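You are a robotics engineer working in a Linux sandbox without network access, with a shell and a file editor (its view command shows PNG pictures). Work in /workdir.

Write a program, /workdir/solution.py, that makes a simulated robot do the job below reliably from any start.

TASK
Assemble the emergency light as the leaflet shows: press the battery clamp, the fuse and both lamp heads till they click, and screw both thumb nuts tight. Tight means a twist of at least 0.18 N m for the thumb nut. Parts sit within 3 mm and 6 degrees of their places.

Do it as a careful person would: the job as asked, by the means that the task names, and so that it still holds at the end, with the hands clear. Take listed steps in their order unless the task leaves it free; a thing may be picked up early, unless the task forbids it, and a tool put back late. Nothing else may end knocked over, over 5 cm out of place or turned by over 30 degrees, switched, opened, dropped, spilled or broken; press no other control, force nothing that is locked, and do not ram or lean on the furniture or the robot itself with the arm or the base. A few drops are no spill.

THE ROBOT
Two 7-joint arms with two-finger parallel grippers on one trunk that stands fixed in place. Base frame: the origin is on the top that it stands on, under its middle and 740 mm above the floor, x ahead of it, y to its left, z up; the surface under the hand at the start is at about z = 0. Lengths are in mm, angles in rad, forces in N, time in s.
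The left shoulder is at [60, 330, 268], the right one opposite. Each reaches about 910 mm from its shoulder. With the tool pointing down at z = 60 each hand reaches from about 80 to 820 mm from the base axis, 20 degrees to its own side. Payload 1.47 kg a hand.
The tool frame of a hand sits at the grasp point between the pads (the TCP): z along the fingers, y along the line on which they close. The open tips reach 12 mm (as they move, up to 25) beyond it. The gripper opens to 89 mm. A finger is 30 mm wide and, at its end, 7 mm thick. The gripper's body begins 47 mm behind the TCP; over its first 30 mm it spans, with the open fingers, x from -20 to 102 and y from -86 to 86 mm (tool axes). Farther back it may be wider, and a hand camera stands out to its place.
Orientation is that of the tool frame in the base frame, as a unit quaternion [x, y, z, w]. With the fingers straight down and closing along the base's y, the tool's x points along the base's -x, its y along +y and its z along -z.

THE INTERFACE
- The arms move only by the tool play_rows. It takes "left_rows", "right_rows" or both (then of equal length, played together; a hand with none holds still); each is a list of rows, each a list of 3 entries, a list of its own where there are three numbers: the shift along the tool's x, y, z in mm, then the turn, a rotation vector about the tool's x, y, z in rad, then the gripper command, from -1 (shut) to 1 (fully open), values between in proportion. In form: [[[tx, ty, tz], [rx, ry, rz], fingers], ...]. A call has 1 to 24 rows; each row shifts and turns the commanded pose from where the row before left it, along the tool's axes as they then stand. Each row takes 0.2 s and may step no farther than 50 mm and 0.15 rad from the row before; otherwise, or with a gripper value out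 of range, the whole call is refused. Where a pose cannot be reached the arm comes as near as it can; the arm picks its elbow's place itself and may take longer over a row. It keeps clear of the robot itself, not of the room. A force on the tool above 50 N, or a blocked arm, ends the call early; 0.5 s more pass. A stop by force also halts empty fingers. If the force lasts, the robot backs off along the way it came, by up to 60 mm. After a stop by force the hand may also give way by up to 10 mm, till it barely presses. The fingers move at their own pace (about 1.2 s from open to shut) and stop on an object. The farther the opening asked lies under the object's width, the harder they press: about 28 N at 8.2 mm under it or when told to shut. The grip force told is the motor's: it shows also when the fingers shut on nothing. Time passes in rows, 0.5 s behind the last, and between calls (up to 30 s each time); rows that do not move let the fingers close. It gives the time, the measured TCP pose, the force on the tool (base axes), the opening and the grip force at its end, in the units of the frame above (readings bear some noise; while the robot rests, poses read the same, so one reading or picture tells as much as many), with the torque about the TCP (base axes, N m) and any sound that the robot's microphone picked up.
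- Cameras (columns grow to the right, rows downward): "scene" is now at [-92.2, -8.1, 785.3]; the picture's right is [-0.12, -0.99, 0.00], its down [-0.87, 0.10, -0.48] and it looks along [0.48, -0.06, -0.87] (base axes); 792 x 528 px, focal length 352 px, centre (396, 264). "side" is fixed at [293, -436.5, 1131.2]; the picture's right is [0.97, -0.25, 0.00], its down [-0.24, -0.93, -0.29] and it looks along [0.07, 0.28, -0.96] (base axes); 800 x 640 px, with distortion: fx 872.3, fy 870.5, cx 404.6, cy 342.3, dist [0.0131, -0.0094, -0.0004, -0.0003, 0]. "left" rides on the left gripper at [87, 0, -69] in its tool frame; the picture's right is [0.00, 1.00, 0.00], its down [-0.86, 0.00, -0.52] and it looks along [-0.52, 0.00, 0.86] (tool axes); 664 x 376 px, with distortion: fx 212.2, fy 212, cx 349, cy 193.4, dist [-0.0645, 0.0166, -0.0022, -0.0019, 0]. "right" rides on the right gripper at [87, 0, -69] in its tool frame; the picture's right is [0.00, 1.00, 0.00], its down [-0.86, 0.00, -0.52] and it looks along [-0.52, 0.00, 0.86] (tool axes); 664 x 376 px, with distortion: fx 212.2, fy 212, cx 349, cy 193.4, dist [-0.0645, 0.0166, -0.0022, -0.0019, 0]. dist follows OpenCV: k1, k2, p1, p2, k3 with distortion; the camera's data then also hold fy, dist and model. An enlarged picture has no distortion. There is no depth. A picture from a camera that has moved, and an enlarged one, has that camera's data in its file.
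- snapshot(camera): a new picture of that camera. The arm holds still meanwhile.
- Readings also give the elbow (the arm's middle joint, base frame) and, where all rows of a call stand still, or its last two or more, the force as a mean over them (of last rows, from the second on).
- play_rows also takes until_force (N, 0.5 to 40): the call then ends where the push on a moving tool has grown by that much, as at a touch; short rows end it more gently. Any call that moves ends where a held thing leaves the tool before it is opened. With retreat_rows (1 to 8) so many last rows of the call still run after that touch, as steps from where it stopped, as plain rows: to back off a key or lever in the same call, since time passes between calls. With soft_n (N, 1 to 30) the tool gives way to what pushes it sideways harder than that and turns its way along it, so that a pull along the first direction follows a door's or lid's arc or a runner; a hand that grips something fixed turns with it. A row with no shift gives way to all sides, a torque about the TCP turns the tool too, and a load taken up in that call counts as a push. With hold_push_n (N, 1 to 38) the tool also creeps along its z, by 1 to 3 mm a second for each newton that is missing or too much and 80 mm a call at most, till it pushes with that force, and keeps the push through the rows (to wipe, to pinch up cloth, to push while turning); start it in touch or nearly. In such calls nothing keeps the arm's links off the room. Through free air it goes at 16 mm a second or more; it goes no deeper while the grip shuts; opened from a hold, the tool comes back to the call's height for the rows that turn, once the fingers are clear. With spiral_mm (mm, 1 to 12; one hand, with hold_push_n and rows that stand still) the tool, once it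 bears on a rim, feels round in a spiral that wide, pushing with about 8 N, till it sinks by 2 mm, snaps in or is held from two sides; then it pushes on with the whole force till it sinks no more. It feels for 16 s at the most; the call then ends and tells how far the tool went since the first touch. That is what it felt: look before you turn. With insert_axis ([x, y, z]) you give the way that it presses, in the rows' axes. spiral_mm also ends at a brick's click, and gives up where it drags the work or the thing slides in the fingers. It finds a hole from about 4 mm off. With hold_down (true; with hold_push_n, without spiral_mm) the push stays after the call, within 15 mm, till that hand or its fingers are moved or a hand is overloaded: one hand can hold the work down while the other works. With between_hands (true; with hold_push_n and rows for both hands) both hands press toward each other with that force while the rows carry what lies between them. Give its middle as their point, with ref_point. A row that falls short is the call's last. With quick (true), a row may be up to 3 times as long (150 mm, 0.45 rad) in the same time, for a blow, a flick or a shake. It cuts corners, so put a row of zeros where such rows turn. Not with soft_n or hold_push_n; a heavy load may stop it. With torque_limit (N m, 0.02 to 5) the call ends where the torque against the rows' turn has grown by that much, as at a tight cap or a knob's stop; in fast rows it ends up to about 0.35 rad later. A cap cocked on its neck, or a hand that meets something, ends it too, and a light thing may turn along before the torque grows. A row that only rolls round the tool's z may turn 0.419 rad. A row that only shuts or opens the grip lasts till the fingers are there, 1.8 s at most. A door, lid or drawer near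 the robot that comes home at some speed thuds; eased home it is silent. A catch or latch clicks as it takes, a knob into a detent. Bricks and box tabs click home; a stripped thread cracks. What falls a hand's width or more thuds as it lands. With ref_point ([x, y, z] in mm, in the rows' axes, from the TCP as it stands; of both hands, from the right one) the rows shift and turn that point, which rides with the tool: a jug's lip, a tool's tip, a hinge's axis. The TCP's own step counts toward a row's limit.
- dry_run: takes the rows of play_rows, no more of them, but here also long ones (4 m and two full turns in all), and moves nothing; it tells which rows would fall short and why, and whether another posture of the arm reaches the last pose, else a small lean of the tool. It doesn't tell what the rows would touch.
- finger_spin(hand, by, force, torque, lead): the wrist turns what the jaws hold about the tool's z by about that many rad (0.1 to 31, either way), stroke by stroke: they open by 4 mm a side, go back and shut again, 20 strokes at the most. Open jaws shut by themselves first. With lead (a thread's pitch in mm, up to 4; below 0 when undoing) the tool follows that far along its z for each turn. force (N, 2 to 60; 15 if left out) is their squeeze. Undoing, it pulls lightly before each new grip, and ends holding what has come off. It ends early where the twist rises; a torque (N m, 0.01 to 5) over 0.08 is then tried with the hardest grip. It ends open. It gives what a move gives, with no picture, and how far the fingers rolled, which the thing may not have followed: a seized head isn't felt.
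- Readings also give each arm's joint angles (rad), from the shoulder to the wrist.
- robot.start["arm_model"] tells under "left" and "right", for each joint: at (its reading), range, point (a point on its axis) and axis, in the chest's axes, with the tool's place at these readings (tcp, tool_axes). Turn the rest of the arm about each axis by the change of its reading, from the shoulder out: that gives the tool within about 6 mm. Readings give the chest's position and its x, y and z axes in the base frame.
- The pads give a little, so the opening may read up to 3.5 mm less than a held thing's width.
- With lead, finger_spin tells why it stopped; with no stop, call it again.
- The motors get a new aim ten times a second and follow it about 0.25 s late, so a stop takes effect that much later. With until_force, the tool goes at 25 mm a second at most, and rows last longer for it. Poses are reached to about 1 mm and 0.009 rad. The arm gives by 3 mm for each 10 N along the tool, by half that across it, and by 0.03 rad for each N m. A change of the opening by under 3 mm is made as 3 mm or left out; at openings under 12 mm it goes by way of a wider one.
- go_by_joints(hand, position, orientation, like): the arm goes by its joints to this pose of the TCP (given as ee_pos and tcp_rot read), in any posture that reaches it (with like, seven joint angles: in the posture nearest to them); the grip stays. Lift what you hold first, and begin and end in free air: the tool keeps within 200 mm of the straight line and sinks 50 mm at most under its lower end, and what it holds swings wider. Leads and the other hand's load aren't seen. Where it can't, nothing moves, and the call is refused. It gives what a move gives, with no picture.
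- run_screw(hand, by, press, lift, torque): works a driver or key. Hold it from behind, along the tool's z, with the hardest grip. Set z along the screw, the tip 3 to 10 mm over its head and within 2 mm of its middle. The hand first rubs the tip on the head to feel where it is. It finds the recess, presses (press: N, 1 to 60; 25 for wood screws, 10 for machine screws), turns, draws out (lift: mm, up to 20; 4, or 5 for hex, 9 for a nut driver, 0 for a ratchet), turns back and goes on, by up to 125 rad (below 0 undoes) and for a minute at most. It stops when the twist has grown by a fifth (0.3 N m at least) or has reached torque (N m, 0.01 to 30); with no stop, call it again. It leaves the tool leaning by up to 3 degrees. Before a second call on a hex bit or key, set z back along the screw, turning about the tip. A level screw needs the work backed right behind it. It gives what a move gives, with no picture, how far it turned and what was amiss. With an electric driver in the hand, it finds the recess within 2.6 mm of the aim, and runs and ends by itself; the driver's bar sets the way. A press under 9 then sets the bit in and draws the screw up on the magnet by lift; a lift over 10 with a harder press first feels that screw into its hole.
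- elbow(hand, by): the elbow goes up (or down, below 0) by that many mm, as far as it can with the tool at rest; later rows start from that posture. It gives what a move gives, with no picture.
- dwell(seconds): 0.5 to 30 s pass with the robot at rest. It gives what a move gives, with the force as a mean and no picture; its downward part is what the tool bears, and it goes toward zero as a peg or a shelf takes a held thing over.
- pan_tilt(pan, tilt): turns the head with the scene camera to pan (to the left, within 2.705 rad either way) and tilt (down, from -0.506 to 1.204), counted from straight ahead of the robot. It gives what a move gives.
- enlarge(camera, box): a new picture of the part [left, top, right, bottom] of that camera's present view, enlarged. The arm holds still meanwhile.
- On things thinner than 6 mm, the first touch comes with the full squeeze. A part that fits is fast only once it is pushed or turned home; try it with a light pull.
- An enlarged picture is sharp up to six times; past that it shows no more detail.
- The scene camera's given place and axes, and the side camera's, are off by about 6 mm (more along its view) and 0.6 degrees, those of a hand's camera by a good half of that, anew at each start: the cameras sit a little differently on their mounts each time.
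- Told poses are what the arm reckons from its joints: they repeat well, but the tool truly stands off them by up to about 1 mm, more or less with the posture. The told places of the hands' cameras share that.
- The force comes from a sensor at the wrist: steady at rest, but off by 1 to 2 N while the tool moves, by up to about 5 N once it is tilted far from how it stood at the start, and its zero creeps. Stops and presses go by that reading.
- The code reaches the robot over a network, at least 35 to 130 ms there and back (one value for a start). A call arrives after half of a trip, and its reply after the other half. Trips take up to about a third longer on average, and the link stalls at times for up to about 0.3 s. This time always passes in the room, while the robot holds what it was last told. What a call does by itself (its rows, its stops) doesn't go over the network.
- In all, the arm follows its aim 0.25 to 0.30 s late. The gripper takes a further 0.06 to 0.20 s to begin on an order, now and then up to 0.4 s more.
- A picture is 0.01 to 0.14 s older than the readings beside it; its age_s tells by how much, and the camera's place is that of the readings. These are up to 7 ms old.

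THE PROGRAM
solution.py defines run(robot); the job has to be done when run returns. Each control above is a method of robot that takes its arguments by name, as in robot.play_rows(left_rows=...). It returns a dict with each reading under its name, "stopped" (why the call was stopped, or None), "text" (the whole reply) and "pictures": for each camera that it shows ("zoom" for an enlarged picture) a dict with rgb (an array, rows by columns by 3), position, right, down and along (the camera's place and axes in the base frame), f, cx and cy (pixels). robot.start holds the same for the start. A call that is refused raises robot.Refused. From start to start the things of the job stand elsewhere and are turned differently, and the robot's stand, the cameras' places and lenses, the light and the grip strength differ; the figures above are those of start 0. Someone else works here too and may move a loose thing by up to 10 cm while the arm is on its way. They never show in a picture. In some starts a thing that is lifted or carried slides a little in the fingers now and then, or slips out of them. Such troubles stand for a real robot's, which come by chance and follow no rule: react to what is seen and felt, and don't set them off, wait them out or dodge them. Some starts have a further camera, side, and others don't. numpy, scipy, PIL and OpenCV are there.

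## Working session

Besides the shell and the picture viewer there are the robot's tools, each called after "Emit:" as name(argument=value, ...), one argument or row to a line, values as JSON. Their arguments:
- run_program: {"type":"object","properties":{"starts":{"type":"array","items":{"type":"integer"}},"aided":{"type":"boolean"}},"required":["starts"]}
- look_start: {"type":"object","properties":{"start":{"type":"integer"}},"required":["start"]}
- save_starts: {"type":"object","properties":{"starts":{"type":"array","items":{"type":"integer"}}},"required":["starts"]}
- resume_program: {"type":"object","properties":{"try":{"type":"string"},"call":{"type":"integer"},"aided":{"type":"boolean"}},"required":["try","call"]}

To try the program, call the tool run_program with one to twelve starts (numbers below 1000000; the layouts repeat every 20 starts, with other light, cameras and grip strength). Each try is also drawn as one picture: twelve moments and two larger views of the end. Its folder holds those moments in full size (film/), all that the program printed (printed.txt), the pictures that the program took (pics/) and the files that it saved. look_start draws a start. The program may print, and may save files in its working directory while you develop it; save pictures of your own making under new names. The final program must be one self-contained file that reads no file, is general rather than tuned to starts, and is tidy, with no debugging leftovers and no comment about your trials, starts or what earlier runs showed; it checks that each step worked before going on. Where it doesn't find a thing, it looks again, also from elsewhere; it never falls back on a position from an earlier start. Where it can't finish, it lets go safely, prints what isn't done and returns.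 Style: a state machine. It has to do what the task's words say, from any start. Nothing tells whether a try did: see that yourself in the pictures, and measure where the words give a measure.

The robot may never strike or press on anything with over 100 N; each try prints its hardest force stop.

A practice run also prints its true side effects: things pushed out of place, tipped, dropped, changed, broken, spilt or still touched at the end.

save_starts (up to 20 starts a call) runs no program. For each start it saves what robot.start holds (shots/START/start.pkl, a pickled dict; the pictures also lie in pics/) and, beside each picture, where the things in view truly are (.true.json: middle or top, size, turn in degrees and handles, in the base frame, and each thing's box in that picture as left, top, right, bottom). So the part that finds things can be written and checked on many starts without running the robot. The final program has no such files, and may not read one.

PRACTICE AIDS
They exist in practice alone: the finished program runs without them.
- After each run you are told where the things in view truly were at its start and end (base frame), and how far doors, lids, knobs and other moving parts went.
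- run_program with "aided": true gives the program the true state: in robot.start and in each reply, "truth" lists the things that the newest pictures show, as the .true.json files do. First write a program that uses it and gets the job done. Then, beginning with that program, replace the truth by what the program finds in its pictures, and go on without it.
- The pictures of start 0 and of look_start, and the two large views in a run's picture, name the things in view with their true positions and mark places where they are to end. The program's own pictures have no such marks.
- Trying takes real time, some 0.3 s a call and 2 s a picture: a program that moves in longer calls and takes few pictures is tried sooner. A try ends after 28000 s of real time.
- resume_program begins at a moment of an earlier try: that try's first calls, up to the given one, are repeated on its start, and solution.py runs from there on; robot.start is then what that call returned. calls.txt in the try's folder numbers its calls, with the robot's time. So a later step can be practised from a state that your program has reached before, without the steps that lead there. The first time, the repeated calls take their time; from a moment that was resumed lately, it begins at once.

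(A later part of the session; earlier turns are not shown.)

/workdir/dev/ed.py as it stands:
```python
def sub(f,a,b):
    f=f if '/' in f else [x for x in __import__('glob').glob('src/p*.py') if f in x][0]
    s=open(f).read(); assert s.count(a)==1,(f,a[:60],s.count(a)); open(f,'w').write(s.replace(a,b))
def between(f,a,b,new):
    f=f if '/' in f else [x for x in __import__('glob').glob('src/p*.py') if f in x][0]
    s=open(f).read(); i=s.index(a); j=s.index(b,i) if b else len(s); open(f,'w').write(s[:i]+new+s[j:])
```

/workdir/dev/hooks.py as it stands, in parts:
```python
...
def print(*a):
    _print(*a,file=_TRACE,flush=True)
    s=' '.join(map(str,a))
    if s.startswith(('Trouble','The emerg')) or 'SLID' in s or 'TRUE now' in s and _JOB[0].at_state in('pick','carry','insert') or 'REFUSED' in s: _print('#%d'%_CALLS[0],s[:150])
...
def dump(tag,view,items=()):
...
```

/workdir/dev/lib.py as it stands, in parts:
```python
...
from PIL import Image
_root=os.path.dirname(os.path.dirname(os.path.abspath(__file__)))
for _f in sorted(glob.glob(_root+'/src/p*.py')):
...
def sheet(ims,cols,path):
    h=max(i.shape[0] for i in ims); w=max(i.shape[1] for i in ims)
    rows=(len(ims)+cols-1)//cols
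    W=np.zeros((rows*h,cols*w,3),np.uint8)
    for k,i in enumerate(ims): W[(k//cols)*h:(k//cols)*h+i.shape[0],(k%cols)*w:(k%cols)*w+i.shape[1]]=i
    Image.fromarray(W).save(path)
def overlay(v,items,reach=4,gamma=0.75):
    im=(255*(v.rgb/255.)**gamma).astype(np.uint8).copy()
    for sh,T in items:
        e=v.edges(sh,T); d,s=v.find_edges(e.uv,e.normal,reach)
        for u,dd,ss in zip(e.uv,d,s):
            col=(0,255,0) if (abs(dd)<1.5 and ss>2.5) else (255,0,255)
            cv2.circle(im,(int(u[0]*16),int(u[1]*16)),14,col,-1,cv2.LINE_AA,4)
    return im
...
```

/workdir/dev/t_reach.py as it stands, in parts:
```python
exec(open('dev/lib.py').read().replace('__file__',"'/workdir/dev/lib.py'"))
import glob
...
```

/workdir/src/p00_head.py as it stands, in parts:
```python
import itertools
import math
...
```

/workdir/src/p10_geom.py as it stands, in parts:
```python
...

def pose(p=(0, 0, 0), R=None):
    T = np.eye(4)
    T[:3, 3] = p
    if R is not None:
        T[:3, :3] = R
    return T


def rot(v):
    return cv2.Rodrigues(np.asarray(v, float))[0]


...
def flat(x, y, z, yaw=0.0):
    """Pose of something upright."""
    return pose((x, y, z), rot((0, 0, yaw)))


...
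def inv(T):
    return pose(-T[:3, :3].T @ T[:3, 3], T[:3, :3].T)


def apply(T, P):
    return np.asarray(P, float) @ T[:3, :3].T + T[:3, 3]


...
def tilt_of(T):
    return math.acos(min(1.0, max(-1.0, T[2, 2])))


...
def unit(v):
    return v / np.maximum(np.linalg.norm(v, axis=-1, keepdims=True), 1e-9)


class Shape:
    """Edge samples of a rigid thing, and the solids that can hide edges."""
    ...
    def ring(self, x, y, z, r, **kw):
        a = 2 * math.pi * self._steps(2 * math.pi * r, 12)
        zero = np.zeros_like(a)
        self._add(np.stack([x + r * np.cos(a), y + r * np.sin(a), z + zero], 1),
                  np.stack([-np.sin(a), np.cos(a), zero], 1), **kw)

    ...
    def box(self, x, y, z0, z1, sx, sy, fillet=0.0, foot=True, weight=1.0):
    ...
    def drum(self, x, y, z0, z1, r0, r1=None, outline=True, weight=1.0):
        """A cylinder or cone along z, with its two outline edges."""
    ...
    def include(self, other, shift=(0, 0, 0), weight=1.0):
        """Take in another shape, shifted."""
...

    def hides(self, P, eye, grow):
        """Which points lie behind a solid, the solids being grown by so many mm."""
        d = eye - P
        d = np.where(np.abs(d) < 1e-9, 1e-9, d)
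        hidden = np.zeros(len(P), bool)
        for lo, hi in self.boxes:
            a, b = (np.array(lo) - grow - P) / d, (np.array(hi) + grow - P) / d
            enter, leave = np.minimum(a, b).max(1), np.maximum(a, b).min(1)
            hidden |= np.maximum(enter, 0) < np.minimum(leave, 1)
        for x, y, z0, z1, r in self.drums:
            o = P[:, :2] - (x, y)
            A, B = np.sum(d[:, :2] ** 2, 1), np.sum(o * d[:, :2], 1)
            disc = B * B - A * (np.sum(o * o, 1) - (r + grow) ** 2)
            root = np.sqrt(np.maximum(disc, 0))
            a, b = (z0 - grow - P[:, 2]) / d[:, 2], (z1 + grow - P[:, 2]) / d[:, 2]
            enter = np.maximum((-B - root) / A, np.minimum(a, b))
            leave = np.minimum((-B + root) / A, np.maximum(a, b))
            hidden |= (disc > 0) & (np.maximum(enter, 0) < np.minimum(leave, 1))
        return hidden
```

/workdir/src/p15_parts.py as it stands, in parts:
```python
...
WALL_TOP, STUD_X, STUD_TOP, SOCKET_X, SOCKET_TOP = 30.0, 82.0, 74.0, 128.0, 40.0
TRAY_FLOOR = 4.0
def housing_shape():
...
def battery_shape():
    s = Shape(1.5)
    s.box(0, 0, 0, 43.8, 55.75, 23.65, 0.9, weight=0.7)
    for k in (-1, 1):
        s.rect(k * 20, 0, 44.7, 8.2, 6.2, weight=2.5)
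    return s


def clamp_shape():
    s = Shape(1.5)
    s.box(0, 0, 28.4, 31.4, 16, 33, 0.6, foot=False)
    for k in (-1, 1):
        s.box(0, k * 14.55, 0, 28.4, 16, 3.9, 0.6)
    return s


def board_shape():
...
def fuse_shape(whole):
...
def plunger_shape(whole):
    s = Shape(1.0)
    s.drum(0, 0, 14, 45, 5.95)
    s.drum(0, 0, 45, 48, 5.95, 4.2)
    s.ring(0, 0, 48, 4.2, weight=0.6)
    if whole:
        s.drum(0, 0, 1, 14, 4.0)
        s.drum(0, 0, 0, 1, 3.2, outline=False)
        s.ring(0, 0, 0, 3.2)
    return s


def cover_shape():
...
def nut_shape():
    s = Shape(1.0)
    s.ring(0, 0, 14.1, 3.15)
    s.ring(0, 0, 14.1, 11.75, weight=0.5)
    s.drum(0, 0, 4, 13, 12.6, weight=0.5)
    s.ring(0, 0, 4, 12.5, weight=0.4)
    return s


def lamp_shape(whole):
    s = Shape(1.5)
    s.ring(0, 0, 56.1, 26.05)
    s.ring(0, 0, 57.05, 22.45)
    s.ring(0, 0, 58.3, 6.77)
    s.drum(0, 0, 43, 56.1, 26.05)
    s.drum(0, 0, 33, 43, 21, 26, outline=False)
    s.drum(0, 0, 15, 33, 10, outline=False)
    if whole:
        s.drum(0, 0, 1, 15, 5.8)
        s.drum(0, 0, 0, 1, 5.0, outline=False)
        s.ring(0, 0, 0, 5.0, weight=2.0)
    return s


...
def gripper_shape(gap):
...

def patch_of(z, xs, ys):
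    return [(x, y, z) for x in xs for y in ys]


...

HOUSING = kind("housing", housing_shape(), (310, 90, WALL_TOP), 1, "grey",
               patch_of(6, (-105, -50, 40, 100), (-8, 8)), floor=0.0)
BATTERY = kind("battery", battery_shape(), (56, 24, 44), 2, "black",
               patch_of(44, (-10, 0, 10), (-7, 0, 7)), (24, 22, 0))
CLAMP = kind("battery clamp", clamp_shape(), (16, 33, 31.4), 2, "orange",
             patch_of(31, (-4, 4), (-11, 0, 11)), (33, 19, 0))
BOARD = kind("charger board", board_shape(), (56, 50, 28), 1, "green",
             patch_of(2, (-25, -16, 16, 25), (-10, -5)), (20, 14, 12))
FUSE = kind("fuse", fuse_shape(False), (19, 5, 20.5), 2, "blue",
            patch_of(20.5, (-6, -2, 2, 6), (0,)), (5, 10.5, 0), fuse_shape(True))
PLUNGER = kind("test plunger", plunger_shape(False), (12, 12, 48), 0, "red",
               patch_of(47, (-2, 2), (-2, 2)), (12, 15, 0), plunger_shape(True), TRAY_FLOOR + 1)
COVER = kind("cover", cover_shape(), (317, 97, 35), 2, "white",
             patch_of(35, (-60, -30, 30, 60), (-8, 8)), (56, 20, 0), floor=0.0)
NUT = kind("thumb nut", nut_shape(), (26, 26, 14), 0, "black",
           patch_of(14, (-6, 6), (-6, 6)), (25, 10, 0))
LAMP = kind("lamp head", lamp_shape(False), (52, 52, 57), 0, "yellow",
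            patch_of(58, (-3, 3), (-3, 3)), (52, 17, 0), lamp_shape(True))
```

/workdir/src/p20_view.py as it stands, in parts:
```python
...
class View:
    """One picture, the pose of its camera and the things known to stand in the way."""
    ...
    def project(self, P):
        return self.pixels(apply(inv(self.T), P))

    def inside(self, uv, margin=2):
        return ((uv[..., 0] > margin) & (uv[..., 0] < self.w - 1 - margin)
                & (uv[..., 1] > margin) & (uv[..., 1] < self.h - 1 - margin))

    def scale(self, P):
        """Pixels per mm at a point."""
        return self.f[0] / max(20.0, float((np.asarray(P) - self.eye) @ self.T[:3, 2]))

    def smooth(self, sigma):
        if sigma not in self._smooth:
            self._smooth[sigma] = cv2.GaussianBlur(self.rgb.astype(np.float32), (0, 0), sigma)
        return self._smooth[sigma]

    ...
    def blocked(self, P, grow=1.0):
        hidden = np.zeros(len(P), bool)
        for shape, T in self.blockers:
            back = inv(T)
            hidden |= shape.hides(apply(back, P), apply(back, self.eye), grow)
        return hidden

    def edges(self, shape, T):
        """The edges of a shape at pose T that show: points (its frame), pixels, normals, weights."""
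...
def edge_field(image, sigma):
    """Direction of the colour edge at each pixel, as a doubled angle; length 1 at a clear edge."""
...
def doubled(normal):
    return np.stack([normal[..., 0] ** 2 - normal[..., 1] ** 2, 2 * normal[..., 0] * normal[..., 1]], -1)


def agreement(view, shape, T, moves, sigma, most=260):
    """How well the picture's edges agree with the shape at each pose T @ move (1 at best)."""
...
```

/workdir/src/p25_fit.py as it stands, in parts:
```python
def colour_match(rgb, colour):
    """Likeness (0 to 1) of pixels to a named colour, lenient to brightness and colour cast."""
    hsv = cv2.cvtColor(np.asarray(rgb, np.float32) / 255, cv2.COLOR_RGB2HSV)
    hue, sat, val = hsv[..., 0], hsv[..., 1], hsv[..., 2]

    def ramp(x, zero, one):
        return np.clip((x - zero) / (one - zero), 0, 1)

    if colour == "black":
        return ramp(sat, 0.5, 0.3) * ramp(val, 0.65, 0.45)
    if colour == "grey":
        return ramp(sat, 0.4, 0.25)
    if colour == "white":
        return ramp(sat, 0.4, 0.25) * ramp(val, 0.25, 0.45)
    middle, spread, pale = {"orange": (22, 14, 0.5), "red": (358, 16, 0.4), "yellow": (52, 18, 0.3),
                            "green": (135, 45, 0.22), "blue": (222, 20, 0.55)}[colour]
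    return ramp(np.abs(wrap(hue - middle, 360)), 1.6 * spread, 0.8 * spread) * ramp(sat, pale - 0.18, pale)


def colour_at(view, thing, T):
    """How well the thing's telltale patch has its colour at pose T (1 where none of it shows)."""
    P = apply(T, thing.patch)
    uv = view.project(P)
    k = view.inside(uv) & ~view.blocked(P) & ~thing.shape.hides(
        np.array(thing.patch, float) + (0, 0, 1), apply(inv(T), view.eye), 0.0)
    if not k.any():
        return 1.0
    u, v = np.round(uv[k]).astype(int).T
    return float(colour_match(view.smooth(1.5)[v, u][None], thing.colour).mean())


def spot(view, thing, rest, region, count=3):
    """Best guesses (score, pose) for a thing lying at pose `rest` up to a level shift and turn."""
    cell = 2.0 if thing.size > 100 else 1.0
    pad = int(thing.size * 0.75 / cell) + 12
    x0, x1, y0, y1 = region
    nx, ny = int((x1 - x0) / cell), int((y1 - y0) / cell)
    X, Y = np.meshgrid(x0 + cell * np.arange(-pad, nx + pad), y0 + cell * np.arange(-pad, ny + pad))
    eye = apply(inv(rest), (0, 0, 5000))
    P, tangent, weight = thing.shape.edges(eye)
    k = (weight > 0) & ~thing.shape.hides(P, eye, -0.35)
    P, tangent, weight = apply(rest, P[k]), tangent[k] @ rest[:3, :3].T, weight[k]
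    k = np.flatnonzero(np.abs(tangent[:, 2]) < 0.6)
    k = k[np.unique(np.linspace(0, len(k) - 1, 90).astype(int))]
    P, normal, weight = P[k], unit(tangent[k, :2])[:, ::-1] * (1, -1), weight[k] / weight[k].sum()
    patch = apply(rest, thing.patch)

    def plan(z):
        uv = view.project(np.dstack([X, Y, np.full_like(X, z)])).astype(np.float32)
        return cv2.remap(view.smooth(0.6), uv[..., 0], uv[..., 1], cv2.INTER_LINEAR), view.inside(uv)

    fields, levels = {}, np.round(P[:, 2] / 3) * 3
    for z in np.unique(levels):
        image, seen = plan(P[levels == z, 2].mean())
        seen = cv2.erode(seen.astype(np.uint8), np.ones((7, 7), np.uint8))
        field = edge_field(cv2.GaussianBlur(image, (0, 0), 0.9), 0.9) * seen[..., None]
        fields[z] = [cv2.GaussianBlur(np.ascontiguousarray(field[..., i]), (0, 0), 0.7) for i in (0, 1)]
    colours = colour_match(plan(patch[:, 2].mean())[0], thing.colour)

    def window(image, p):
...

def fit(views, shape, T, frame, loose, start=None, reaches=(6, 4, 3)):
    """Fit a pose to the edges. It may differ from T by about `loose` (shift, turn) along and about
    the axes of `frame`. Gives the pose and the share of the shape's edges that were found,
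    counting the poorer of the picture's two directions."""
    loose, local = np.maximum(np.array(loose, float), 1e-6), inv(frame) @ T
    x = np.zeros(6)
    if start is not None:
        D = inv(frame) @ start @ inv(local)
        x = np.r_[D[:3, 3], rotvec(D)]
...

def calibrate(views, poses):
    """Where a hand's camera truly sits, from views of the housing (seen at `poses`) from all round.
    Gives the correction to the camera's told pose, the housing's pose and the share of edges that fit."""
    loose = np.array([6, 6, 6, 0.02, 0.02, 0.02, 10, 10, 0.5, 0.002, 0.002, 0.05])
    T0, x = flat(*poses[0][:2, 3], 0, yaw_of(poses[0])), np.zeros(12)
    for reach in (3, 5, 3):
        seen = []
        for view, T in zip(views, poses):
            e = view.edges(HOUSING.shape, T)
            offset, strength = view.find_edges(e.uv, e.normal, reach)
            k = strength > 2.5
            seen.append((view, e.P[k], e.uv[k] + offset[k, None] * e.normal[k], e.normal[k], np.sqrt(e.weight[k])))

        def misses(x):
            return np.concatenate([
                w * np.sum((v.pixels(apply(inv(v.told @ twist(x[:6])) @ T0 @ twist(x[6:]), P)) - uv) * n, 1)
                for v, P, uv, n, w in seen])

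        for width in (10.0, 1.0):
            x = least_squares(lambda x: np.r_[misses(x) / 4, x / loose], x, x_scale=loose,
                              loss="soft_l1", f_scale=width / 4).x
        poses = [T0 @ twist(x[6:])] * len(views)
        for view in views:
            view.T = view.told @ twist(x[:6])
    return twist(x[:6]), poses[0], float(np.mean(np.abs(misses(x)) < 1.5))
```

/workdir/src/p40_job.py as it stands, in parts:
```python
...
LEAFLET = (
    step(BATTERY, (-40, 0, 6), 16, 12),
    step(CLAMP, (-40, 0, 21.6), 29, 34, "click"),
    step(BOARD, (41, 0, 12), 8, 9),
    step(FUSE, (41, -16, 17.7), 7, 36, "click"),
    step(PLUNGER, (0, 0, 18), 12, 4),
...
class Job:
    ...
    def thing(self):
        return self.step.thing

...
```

View /workdir/runs/010_start23/film.png

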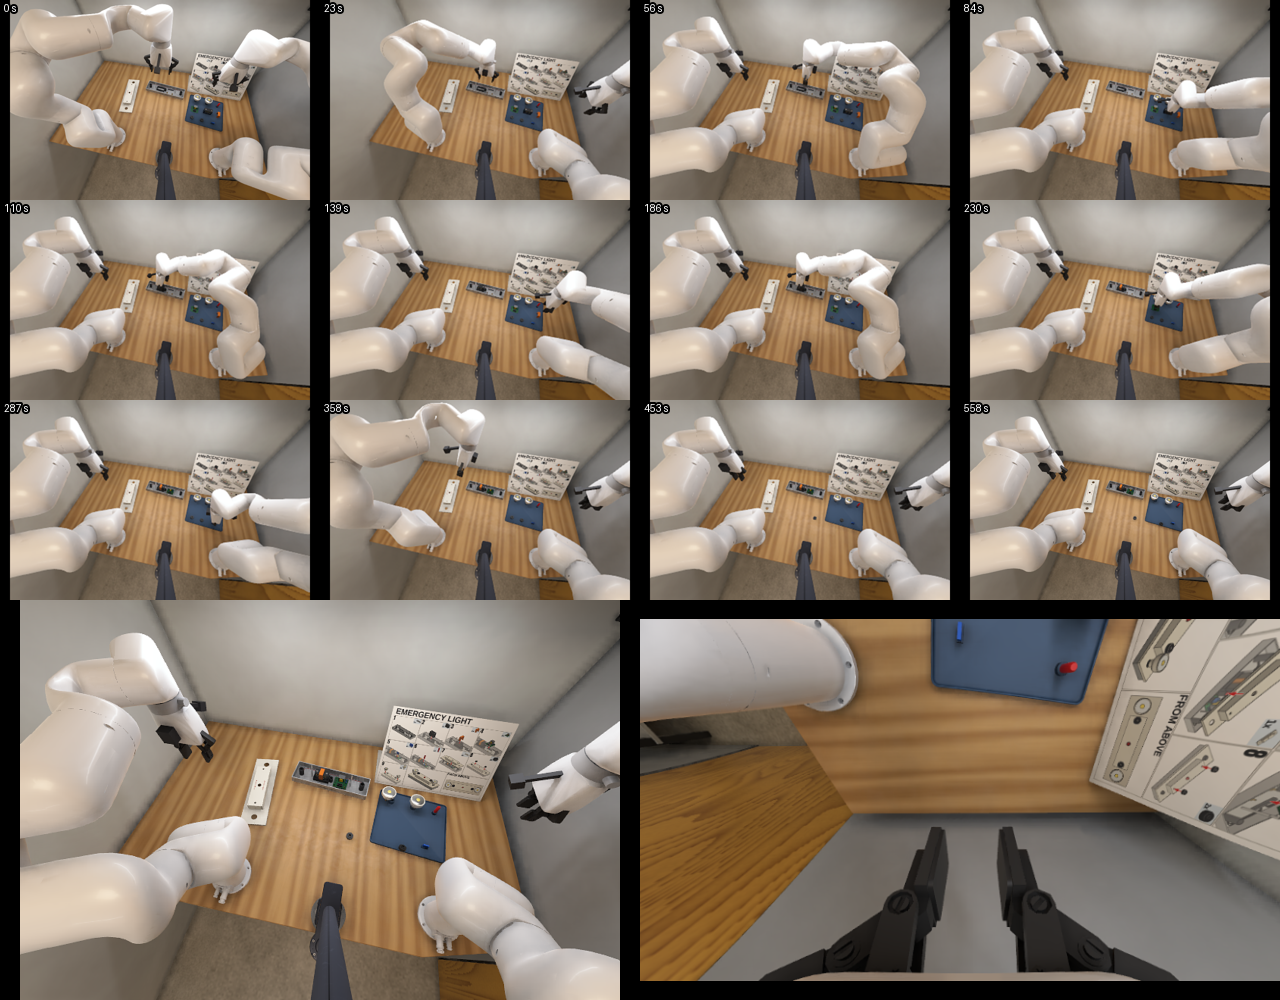

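```bash
cd /workdir && cat > dev/drops.py <<'E'
exec(open('/workdir/dev/lib.py').read().replace('__file__',"'/workdir/dev/lib.py'"))
def load(f):
    d=pickle.load(open(f,'rb')); T=d['T']
    v=View(dict(rgb=cv2.imdecode(d['png'],1),position=T[:3,3],right=T[:3,0],down=T[:3,1],along=T[:3,2],f=d['f'][0],fy=d['f'][1],cx=d['c'][0]+.5,cy=d['c'][1]+.5,dist=d['dist']))
    v.tool=d['tool']
    if v.tool is not None: v.blockers.append((gripper_shape(d['gap']),v.tool))
    return v,d
E
cat > tmp/t.py <<'E'
exec(open('dev/drops.py').read())
ims=[]
for f in sorted(glob.glob('runs/010_*/drop_*_near0.pk')):
    v,d=load(f)
    if d['true']['tilt']>5:
        im=v.rgb[:,144:520].copy(); cv2.putText(im,f[14:16]+' %d %s t%d'%(d['k'],d['name'][:10],d['true']['tilt']),(3,14),0,.5,(255,255,0),1); ims.append(cv2.resize(im,(320,320),interpolation=cv2.INTER_AREA))
sheet(ims,5,'tmp/s.jpg'); print(len(ims))
E
python3 tmp/t.py
```

```text
16
```

View /workdir/tmp/s.jpg

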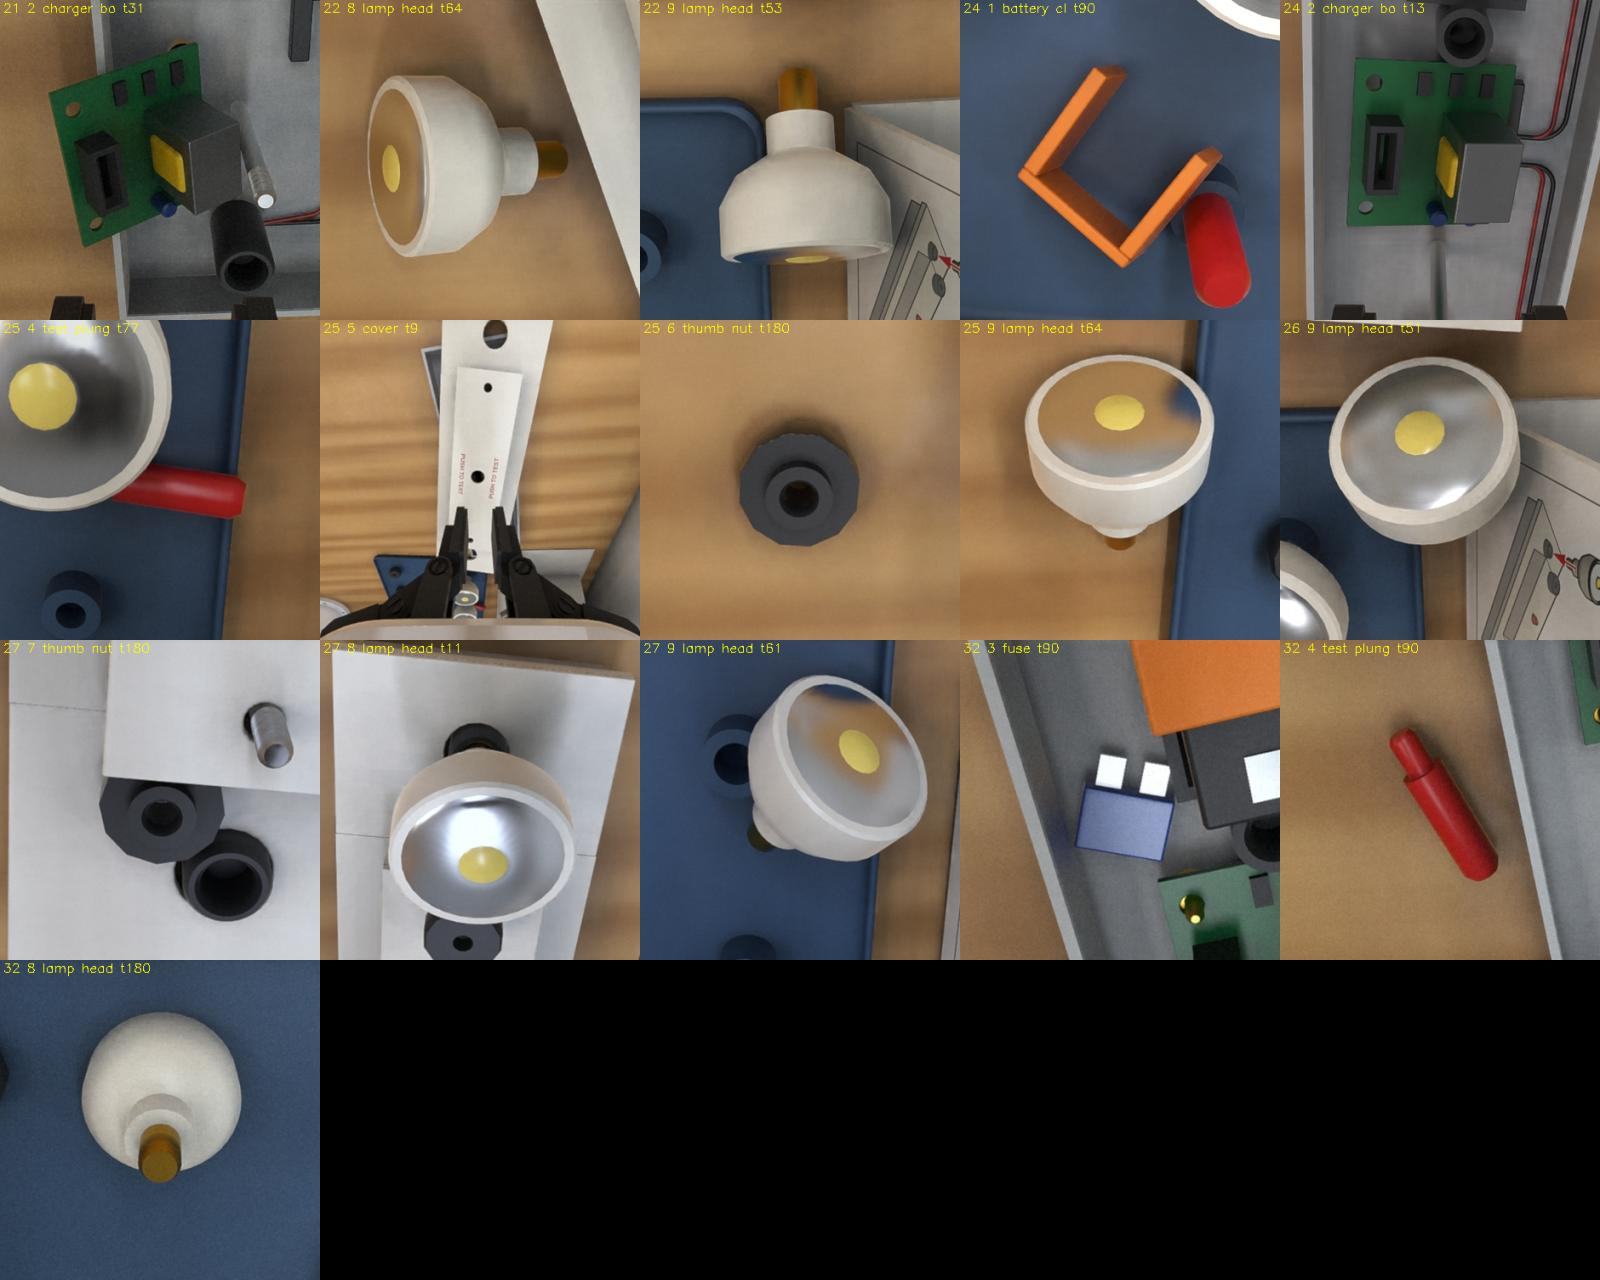

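```bash
cd /workdir && cat > tmp/e.py <<'E'
exec(open('dev/ed.py').read())
sub('head','import itertools','import functools\nimport itertools')
between('fit','def colour_at','def fit(','''def colour_at(view, thing, T):
    """How well the thing's core has its colour at pose T (1 where none of it shows)."""
    P = apply(T, thing.core)
    uv = view.project(P)
    k = view.inside(uv) & ~view.blocked(P)
    if not k.any():
        return 1.0
    u, v = np.round(uv[k]).astype(int).T
    return float(colour_match(view.smooth(1.5)[v, u][None], thing.colour).mean())


def top_view(shape, rest):
    """Points, level normals and weights of the edges that show from above, the shape lying at `rest`."""
    eye = apply(inv(rest), SKY)
    P, tangent, weight = shape.edges(eye)
    tangent = tangent @ rest[:3, :3].T
    k = np.flatnonzero((weight > 0) & ~shape.hides(P, eye, -0.35) & (np.abs(tangent[:, 2]) < 0.7))
    k = k[np.unique(np.linspace(0, len(k) - 1, 90).astype(int))]
    return apply(rest, P[k]), unit(tangent[k, :2])[:, ::-1] * (1, -1), weight[k] / weight[k].sum()


def spot(view, thing, shape, rests, region, cell, count):
    """Guesses (score, pose), best first, for a thing that lies in a region at one of the poses `rests`,
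    up to a level shift and turn: `count` for each of them. The picture is sampled every `cell` mm."""
    x0, x1, y0, y1 = region
    pad, nx, ny = int(0.75 * max(thing.box) / cell) + 12, int((x1 - x0) / cell), int((y1 - y0) / cell)
    X, Y = np.meshgrid(x0 + cell * np.arange(-pad, nx + pad), y0 + cell * np.arange(-pad, ny + pad))
    image = view.smooth(max(0.6, round(0.4 * cell * view.scale(((x0 + x1) / 2, (y0 + y1) / 2, 0)), 1)))

    @functools.lru_cache(None)
    def plan(z):
        """The edges and the thing's colour as they would lie on the level z."""
        uv = view.project(np.dstack([X, Y, np.full_like(X, z)])).astype(np.float32)
        level = cv2.remap(image, uv[..., 0], uv[..., 1], cv2.INTER_LINEAR)
        seen = cv2.erode(view.inside(uv).astype(np.uint8), np.ones((7, 7), np.uint8))
        field = edge_field(cv2.GaussianBlur(level, (0, 0), 0.9), 0.9) * seen[..., None]
        return [*cv2.split(cv2.GaussianBlur(field, (0, 0), 0.7)), colour_match(level, thing.colour)]

    def window(p, layer):
        i, j = pad + round(p[1] / cell), pad + round(p[0] / cell)
        return plan(2 * round(p[2] / 2))[layer][i:i + ny, j:j + nx]

    guesses = []
    for rest in rests:
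        P, normal, weight = top_view(shape, rest)
        period = 2 * math.pi if 0.1 < tilt_of(rest) < 3.0 else 2 * math.pi / thing.turns if thing.turns else 1e-3
        best, best_yaw = np.full((ny, nx), -1, np.float32), np.zeros((ny, nx), np.float32)
        for yaw in np.arange(0, period, min(0.2, 4 * cell / max(thing.box))):
            R = rot((0, 0, yaw))
            edge = np.zeros((ny, nx), np.float32)
            for p, want in zip((P @ R.T).tolist(), (doubled(normal @ R[:2, :2].T) * weight[:, None]).tolist()):
                edge = cv2.scaleAdd(window(p, 0), want[0], cv2.scaleAdd(window(p, 1), want[1], edge))
            core = (apply(rest, thing.core) @ R.T).tolist()
            score = edge * (0.25 + 0.75 * sum(window(p, 2) for p in core) / len(core))
            best_yaw[score > best] = yaw
            best = np.maximum(best, score)
        for _ in range(count):
            i, j = np.unravel_index(best.argmax(), best.shape)
            guesses.append((float(best[i, j]), flat(x0 + cell * j, y0 + cell * i, 0, best_yaw[i, j]) @ rest))
            cv2.circle(best, (int(j), int(i)), int(min(30, max(10, thing.size / 3)) / cell), -1, -1)
    return sorted(guesses, key=lambda guess: -guess[0])


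''')
sub('fit','''def calibrate(views''','''def tumbled(thing, floor):
    """Poses of a thing over the origin, on a floor at that height, with every way up."""
    for tilt in np.linspace(0, math.pi, 11) if thing.size < 100 else (0.0, 0.15, math.pi):
        spins = max(1, round(20 * math.sin(tilt) / thing.turns)) if thing.turns else 1
        for k in range(spins):
            R = rot((tilt, 0, 0)) @ rot((0, 0, 2 * math.pi * k / spins / max(1, thing.turns)))
            yield resting(thing, R, (0, 0, floor))


def recognise(views, thing, place, slack):
    """The pose of a thing that lies anyhow within `slack` mm of a place, and how sure that is (0 to 1)."""
    x, y, floor = place
    guesses = spot(views[0], thing, thing.whole, tumbled(thing, floor), (x - slack, x + slack, y - slack, y + slack),
                   min(4.0, max(thing.box) / 22), 1 if thing.turns else 2)

    def refined(T, reaches):
        middle = pose(apply(T, thing.middle))
        found = fit(views, thing.whole, T, middle, (8, 8, 15, 0.3, 0.3, 0.3), reaches=reaches)
        colour = np.mean([colour_at(view, thing, found.T) for view in views])
        return found.share * min(1.0, 0.4 + colour) * min(1.0, found.count / 60), found.T

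    results = []
    for _, T in guesses[:16]:
        ray = unit(views[0].eye - apply(T, thing.middle))
        moves = np.array([inv(T) @ pose(ray * rise) @ T for rise in np.arange(-20, 45, 2.0)])
        depth = sum(agreement(view, thing.whole, T, moves, 4.0) for view in views[1:])
        results.append(refined(T @ moves[depth.argmax()], (16, 12, 8, 6)))
    results.sort(key=lambda result: -result[0])
    return max((refined(T, (10, 6, 4, 3)) for _, T in results[:5]), key=lambda result: result[0])


def calibrate(views''')
sub('geom','''def pose(p''','''SKY = np.array([0.0, 0.0, 5000.0])


def pose(p''')
sub('geom','''    def hides(self''','''    def points(self):
        """Points all over the thing."""
        return np.concatenate([self.edges(np.roll(SKY, k))[0] for k in (1, 2)])

    def hides(self''')
between('parts','def patch_of','HOUSING = ','''def lattice(xs, ys, zs):
    return list(itertools.product(xs, ys, zs))


def kind(name, shape, box, turns, colour, core, grip=None, whole=None, floor=TRAY_FLOOR):
    """A kind of thing. box: its size; turns: how often it looks alike in a full turn (0: round);
    core: points in it that have its colour; grip: width, depth below its top and y of the grip;
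    whole: its shape with the end that a holder hides; floor: the height at which it is laid out."""
    width, depth, grip_y = grip or (0, 0, 0)
    return SimpleNamespace(name=name, shape=shape, whole=whole or shape, box=box, size=max(box[:2]), top=box[2],
                           middle=np.array([0, 0, box[2] / 2]), turns=turns, colour=colour, core=core,
                           width=width, depth=depth, grip_y=grip_y, floor=floor)


def resting(thing, R, place):
    """The pose of a thing turned by R, with its middle over a place and its lowest point level with it."""
    x, y, _ = R @ thing.middle
    return pose(np.subtract(place, (x, y, (thing.whole.points() @ R[2]).min())), R)


''')
between('parts','HOUSING = ',None,'''HOUSING = kind("housing", housing_shape(), (310, 90, WALL_TOP), 1, "grey",
               lattice((-105, -50, 40, 100), (-8, 8), (6,)), floor=0.0)
BATTERY = kind("battery", battery_shape(), (56, 24, 44), 2, "black",
               lattice((-10, 0, 10), (-7, 7), (10, 38)), (24, 22, 0))
CLAMP = kind("battery clamp", clamp_shape(), (16, 33, 31.4), 2, "orange",
             lattice((-4, 4), (-11, 0, 11), (30,)) + lattice((0,), (-14.5, 14.5), (24,)), (33, 19, 0))
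BOARD = kind("charger board", board_shape(), (56, 50, 28), 1, "green",
             lattice((-25, -16, 16, 25), (-10, -5), (1,)), (21, 21, 12))
FUSE = kind("fuse", fuse_shape(False), (19, 5, 20.5), 2, "blue",
            lattice((-6, -2, 2, 6), (0,), (18,)), (5, 12, 0), fuse_shape(True))
PLUNGER = kind("test plunger", plunger_shape(False), (12, 12, 48), 0, "red",
               lattice((-2, 2), (-2, 2), (32, 44)), (12, 15, 0), plunger_shape(True), TRAY_FLOOR + 1)
COVER = kind("cover", cover_shape(), (317, 97, 35), 2, "white",
             lattice((-60, -30, 30, 60), (-8, 8), (33,)), (56, 20, 0), floor=0.0)
NUT = kind("thumb nut", nut_shape(), (26, 26, 14), 0, "black",
           lattice((-6, 6), (-6, 6), (10,)), (25, 11.5, 0))
LAMP = kind("lamp head", lamp_shape(False), (52, 52, 57), 0, "cream",
            lattice((-2, 2), (-2, 2), (56,)) + lattice((-17, 17), (-17, 17), (54,)), (52, 22, 0), lamp_shape(True))


''')
sub('fit','''    middle, spread, pale =''','''    if colour == "cream":
        return np.maximum(colour_match(rgb, "white"), colour_match(rgb, "yellow"))
    middle, spread, pale =''')
sub('parts','''    s.ring(0, 0, 4, 12.5, weight=0.4)
''','''    s.ring(0, 0, 4, 12.5, weight=0.4)
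    s.drum(0, 0, 0, 4, 6.9)
    s.ring(0, 0, 0, 6.9)
    s.ring(0, 0, 0, 3.15)
''')
sub('parts','''    s.drum(0, 0, 33, 43, 21, 26, outline=False)
    s.drum(0, 0, 15, 33, 10, outline=False)
    if whole:
''','''    s.drum(0, 0, 33, 43, 21, 26, outline=whole)
    s.drum(0, 0, 15, 26, 10, outline=whole)
    if whole:
        s.drum(0, 0, 26, 33, 10, 21)
        s.ring(0, 0, 15, 10)
''')
sub('parts','''        s.drum(0, 0, 1, 14, 4.0)
''','''        s.ring(0, 0, 14, 5.95)
        s.drum(0, 0, 1, 14, 4.0)
''')
E
python3 tmp/e.py; cat > dev/t_recog.py <<'E'
exec(open('dev/drops.py').read())
import sys,time
K={k.name:k for k in (BATTERY,CLAMP,BOARD,FUSE,PLUNGER,COVER,NUT,LAMP)}
rng=np.random.default_rng(0); ims=[]; res={}
for f in sorted(glob.glob('runs/010_*/drop_*_near0.pk')):
    if not os.path.exists(f.replace('near0','near1')): continue
    v,d=load(f); v1,_=load(f.replace('near0','near1')); th=K[d['name']]; t=d['true']
    if len(sys.argv)>1 and not any(a in th.name for a in sys.argv[1:]): continue
    placed=Shape()
    for st in LEAFLET[:d['placed']]: placed.include(st.thing.shape,st.seat)
    for w in (v,v1): w.blockers.append((Shape().include(HOUSING.shape).include(placed),d['housing']))
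    c=np.array(t['centre']); h=apply(inv(d['housing']),c); floor=2 if abs(h[0])>165 or abs(h[1])>55 else 40 if d['placed']>5 else 12
    t0=time.time(); s,T=recognise([v,v1],th,(c[0]+rng.uniform(-12,12),c[1]+rng.uniform(-12,12),floor),30); res[f]=T
    print(f[14:16],d['k'],th.name,'true',t['centre'],t['tilt'],'| sure %.2f'%s,'err',(apply(T,th.middle)-c).round(1),'tilt %.0f'%np.degrees(tilt_of(T)),'%.1fs'%(time.time()-t0),flush=True)
    if t['tilt']>5 or s<0.7:
        im=overlay(v,[(th.whole,T)])[:,144:520].copy(); cv2.putText(im,f[14:16]+' %d %.2f'%(d['k'],s),(3,14),0,.5,(255,255,0),1); ims.append(im)
sheet(ims,4,'tmp/s.jpg'); pickle.dump(res,open('tmp/recog.pkl','wb'))
E
python3 dev/t_recog.py
```

```text
21 1 battery clamp true [495.0, 63.0, 39.0] 0 | sure 0.96 err [ 0.1 -0.6  0.6] tilt 1 1.8sTraceback (most recent call last):
  File "/workdir/dev/t_recog.py", line 13, in <module>
    t0=time.time(); s,T=recognise([v,v1],th,(c[0]+rng.uniform(-12,12),c[1]+rng.uniform(-12,12),floor),30); res[f]=T
                        ~~~~~~~~~^^^^^^^^^^^^^^^^^^^^^^^^^^^^^^^^^^^^^^^^^^^^^^^^^^^^^^^^^^^^^^^^^^^^^^^^
  File "/workdir/src/p25_fit.py", line 174, in recognise
    guesses = spot(views[0], thing, thing.whole, tumbled(thing, floor), (x - slack, x + slack, y - slack, y + slack),
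                   min(4.0, max(thing.box) / 22), 1 if thing.turns else 2)
  File "/workdir/src/p25_fit.py", line 66, in spot
    P, normal, weight = top_view(shape, rest)
                        ~~~~~~~~^^^^^^^^^^^^^
  File "/workdir/src/p25_fit.py", line 39, in top_view
    k = k[np.unique(np.linspace(0, len(k) - 1, 90).astype(int))]
        ~^^^^^^^^^^^^^^^^^^^^^^^^^^^^^^^^^^^^^^^^^^^^^^^^^^^^^^^
IndexError: index -1 is out of bounds for axis 0 with size 0
```

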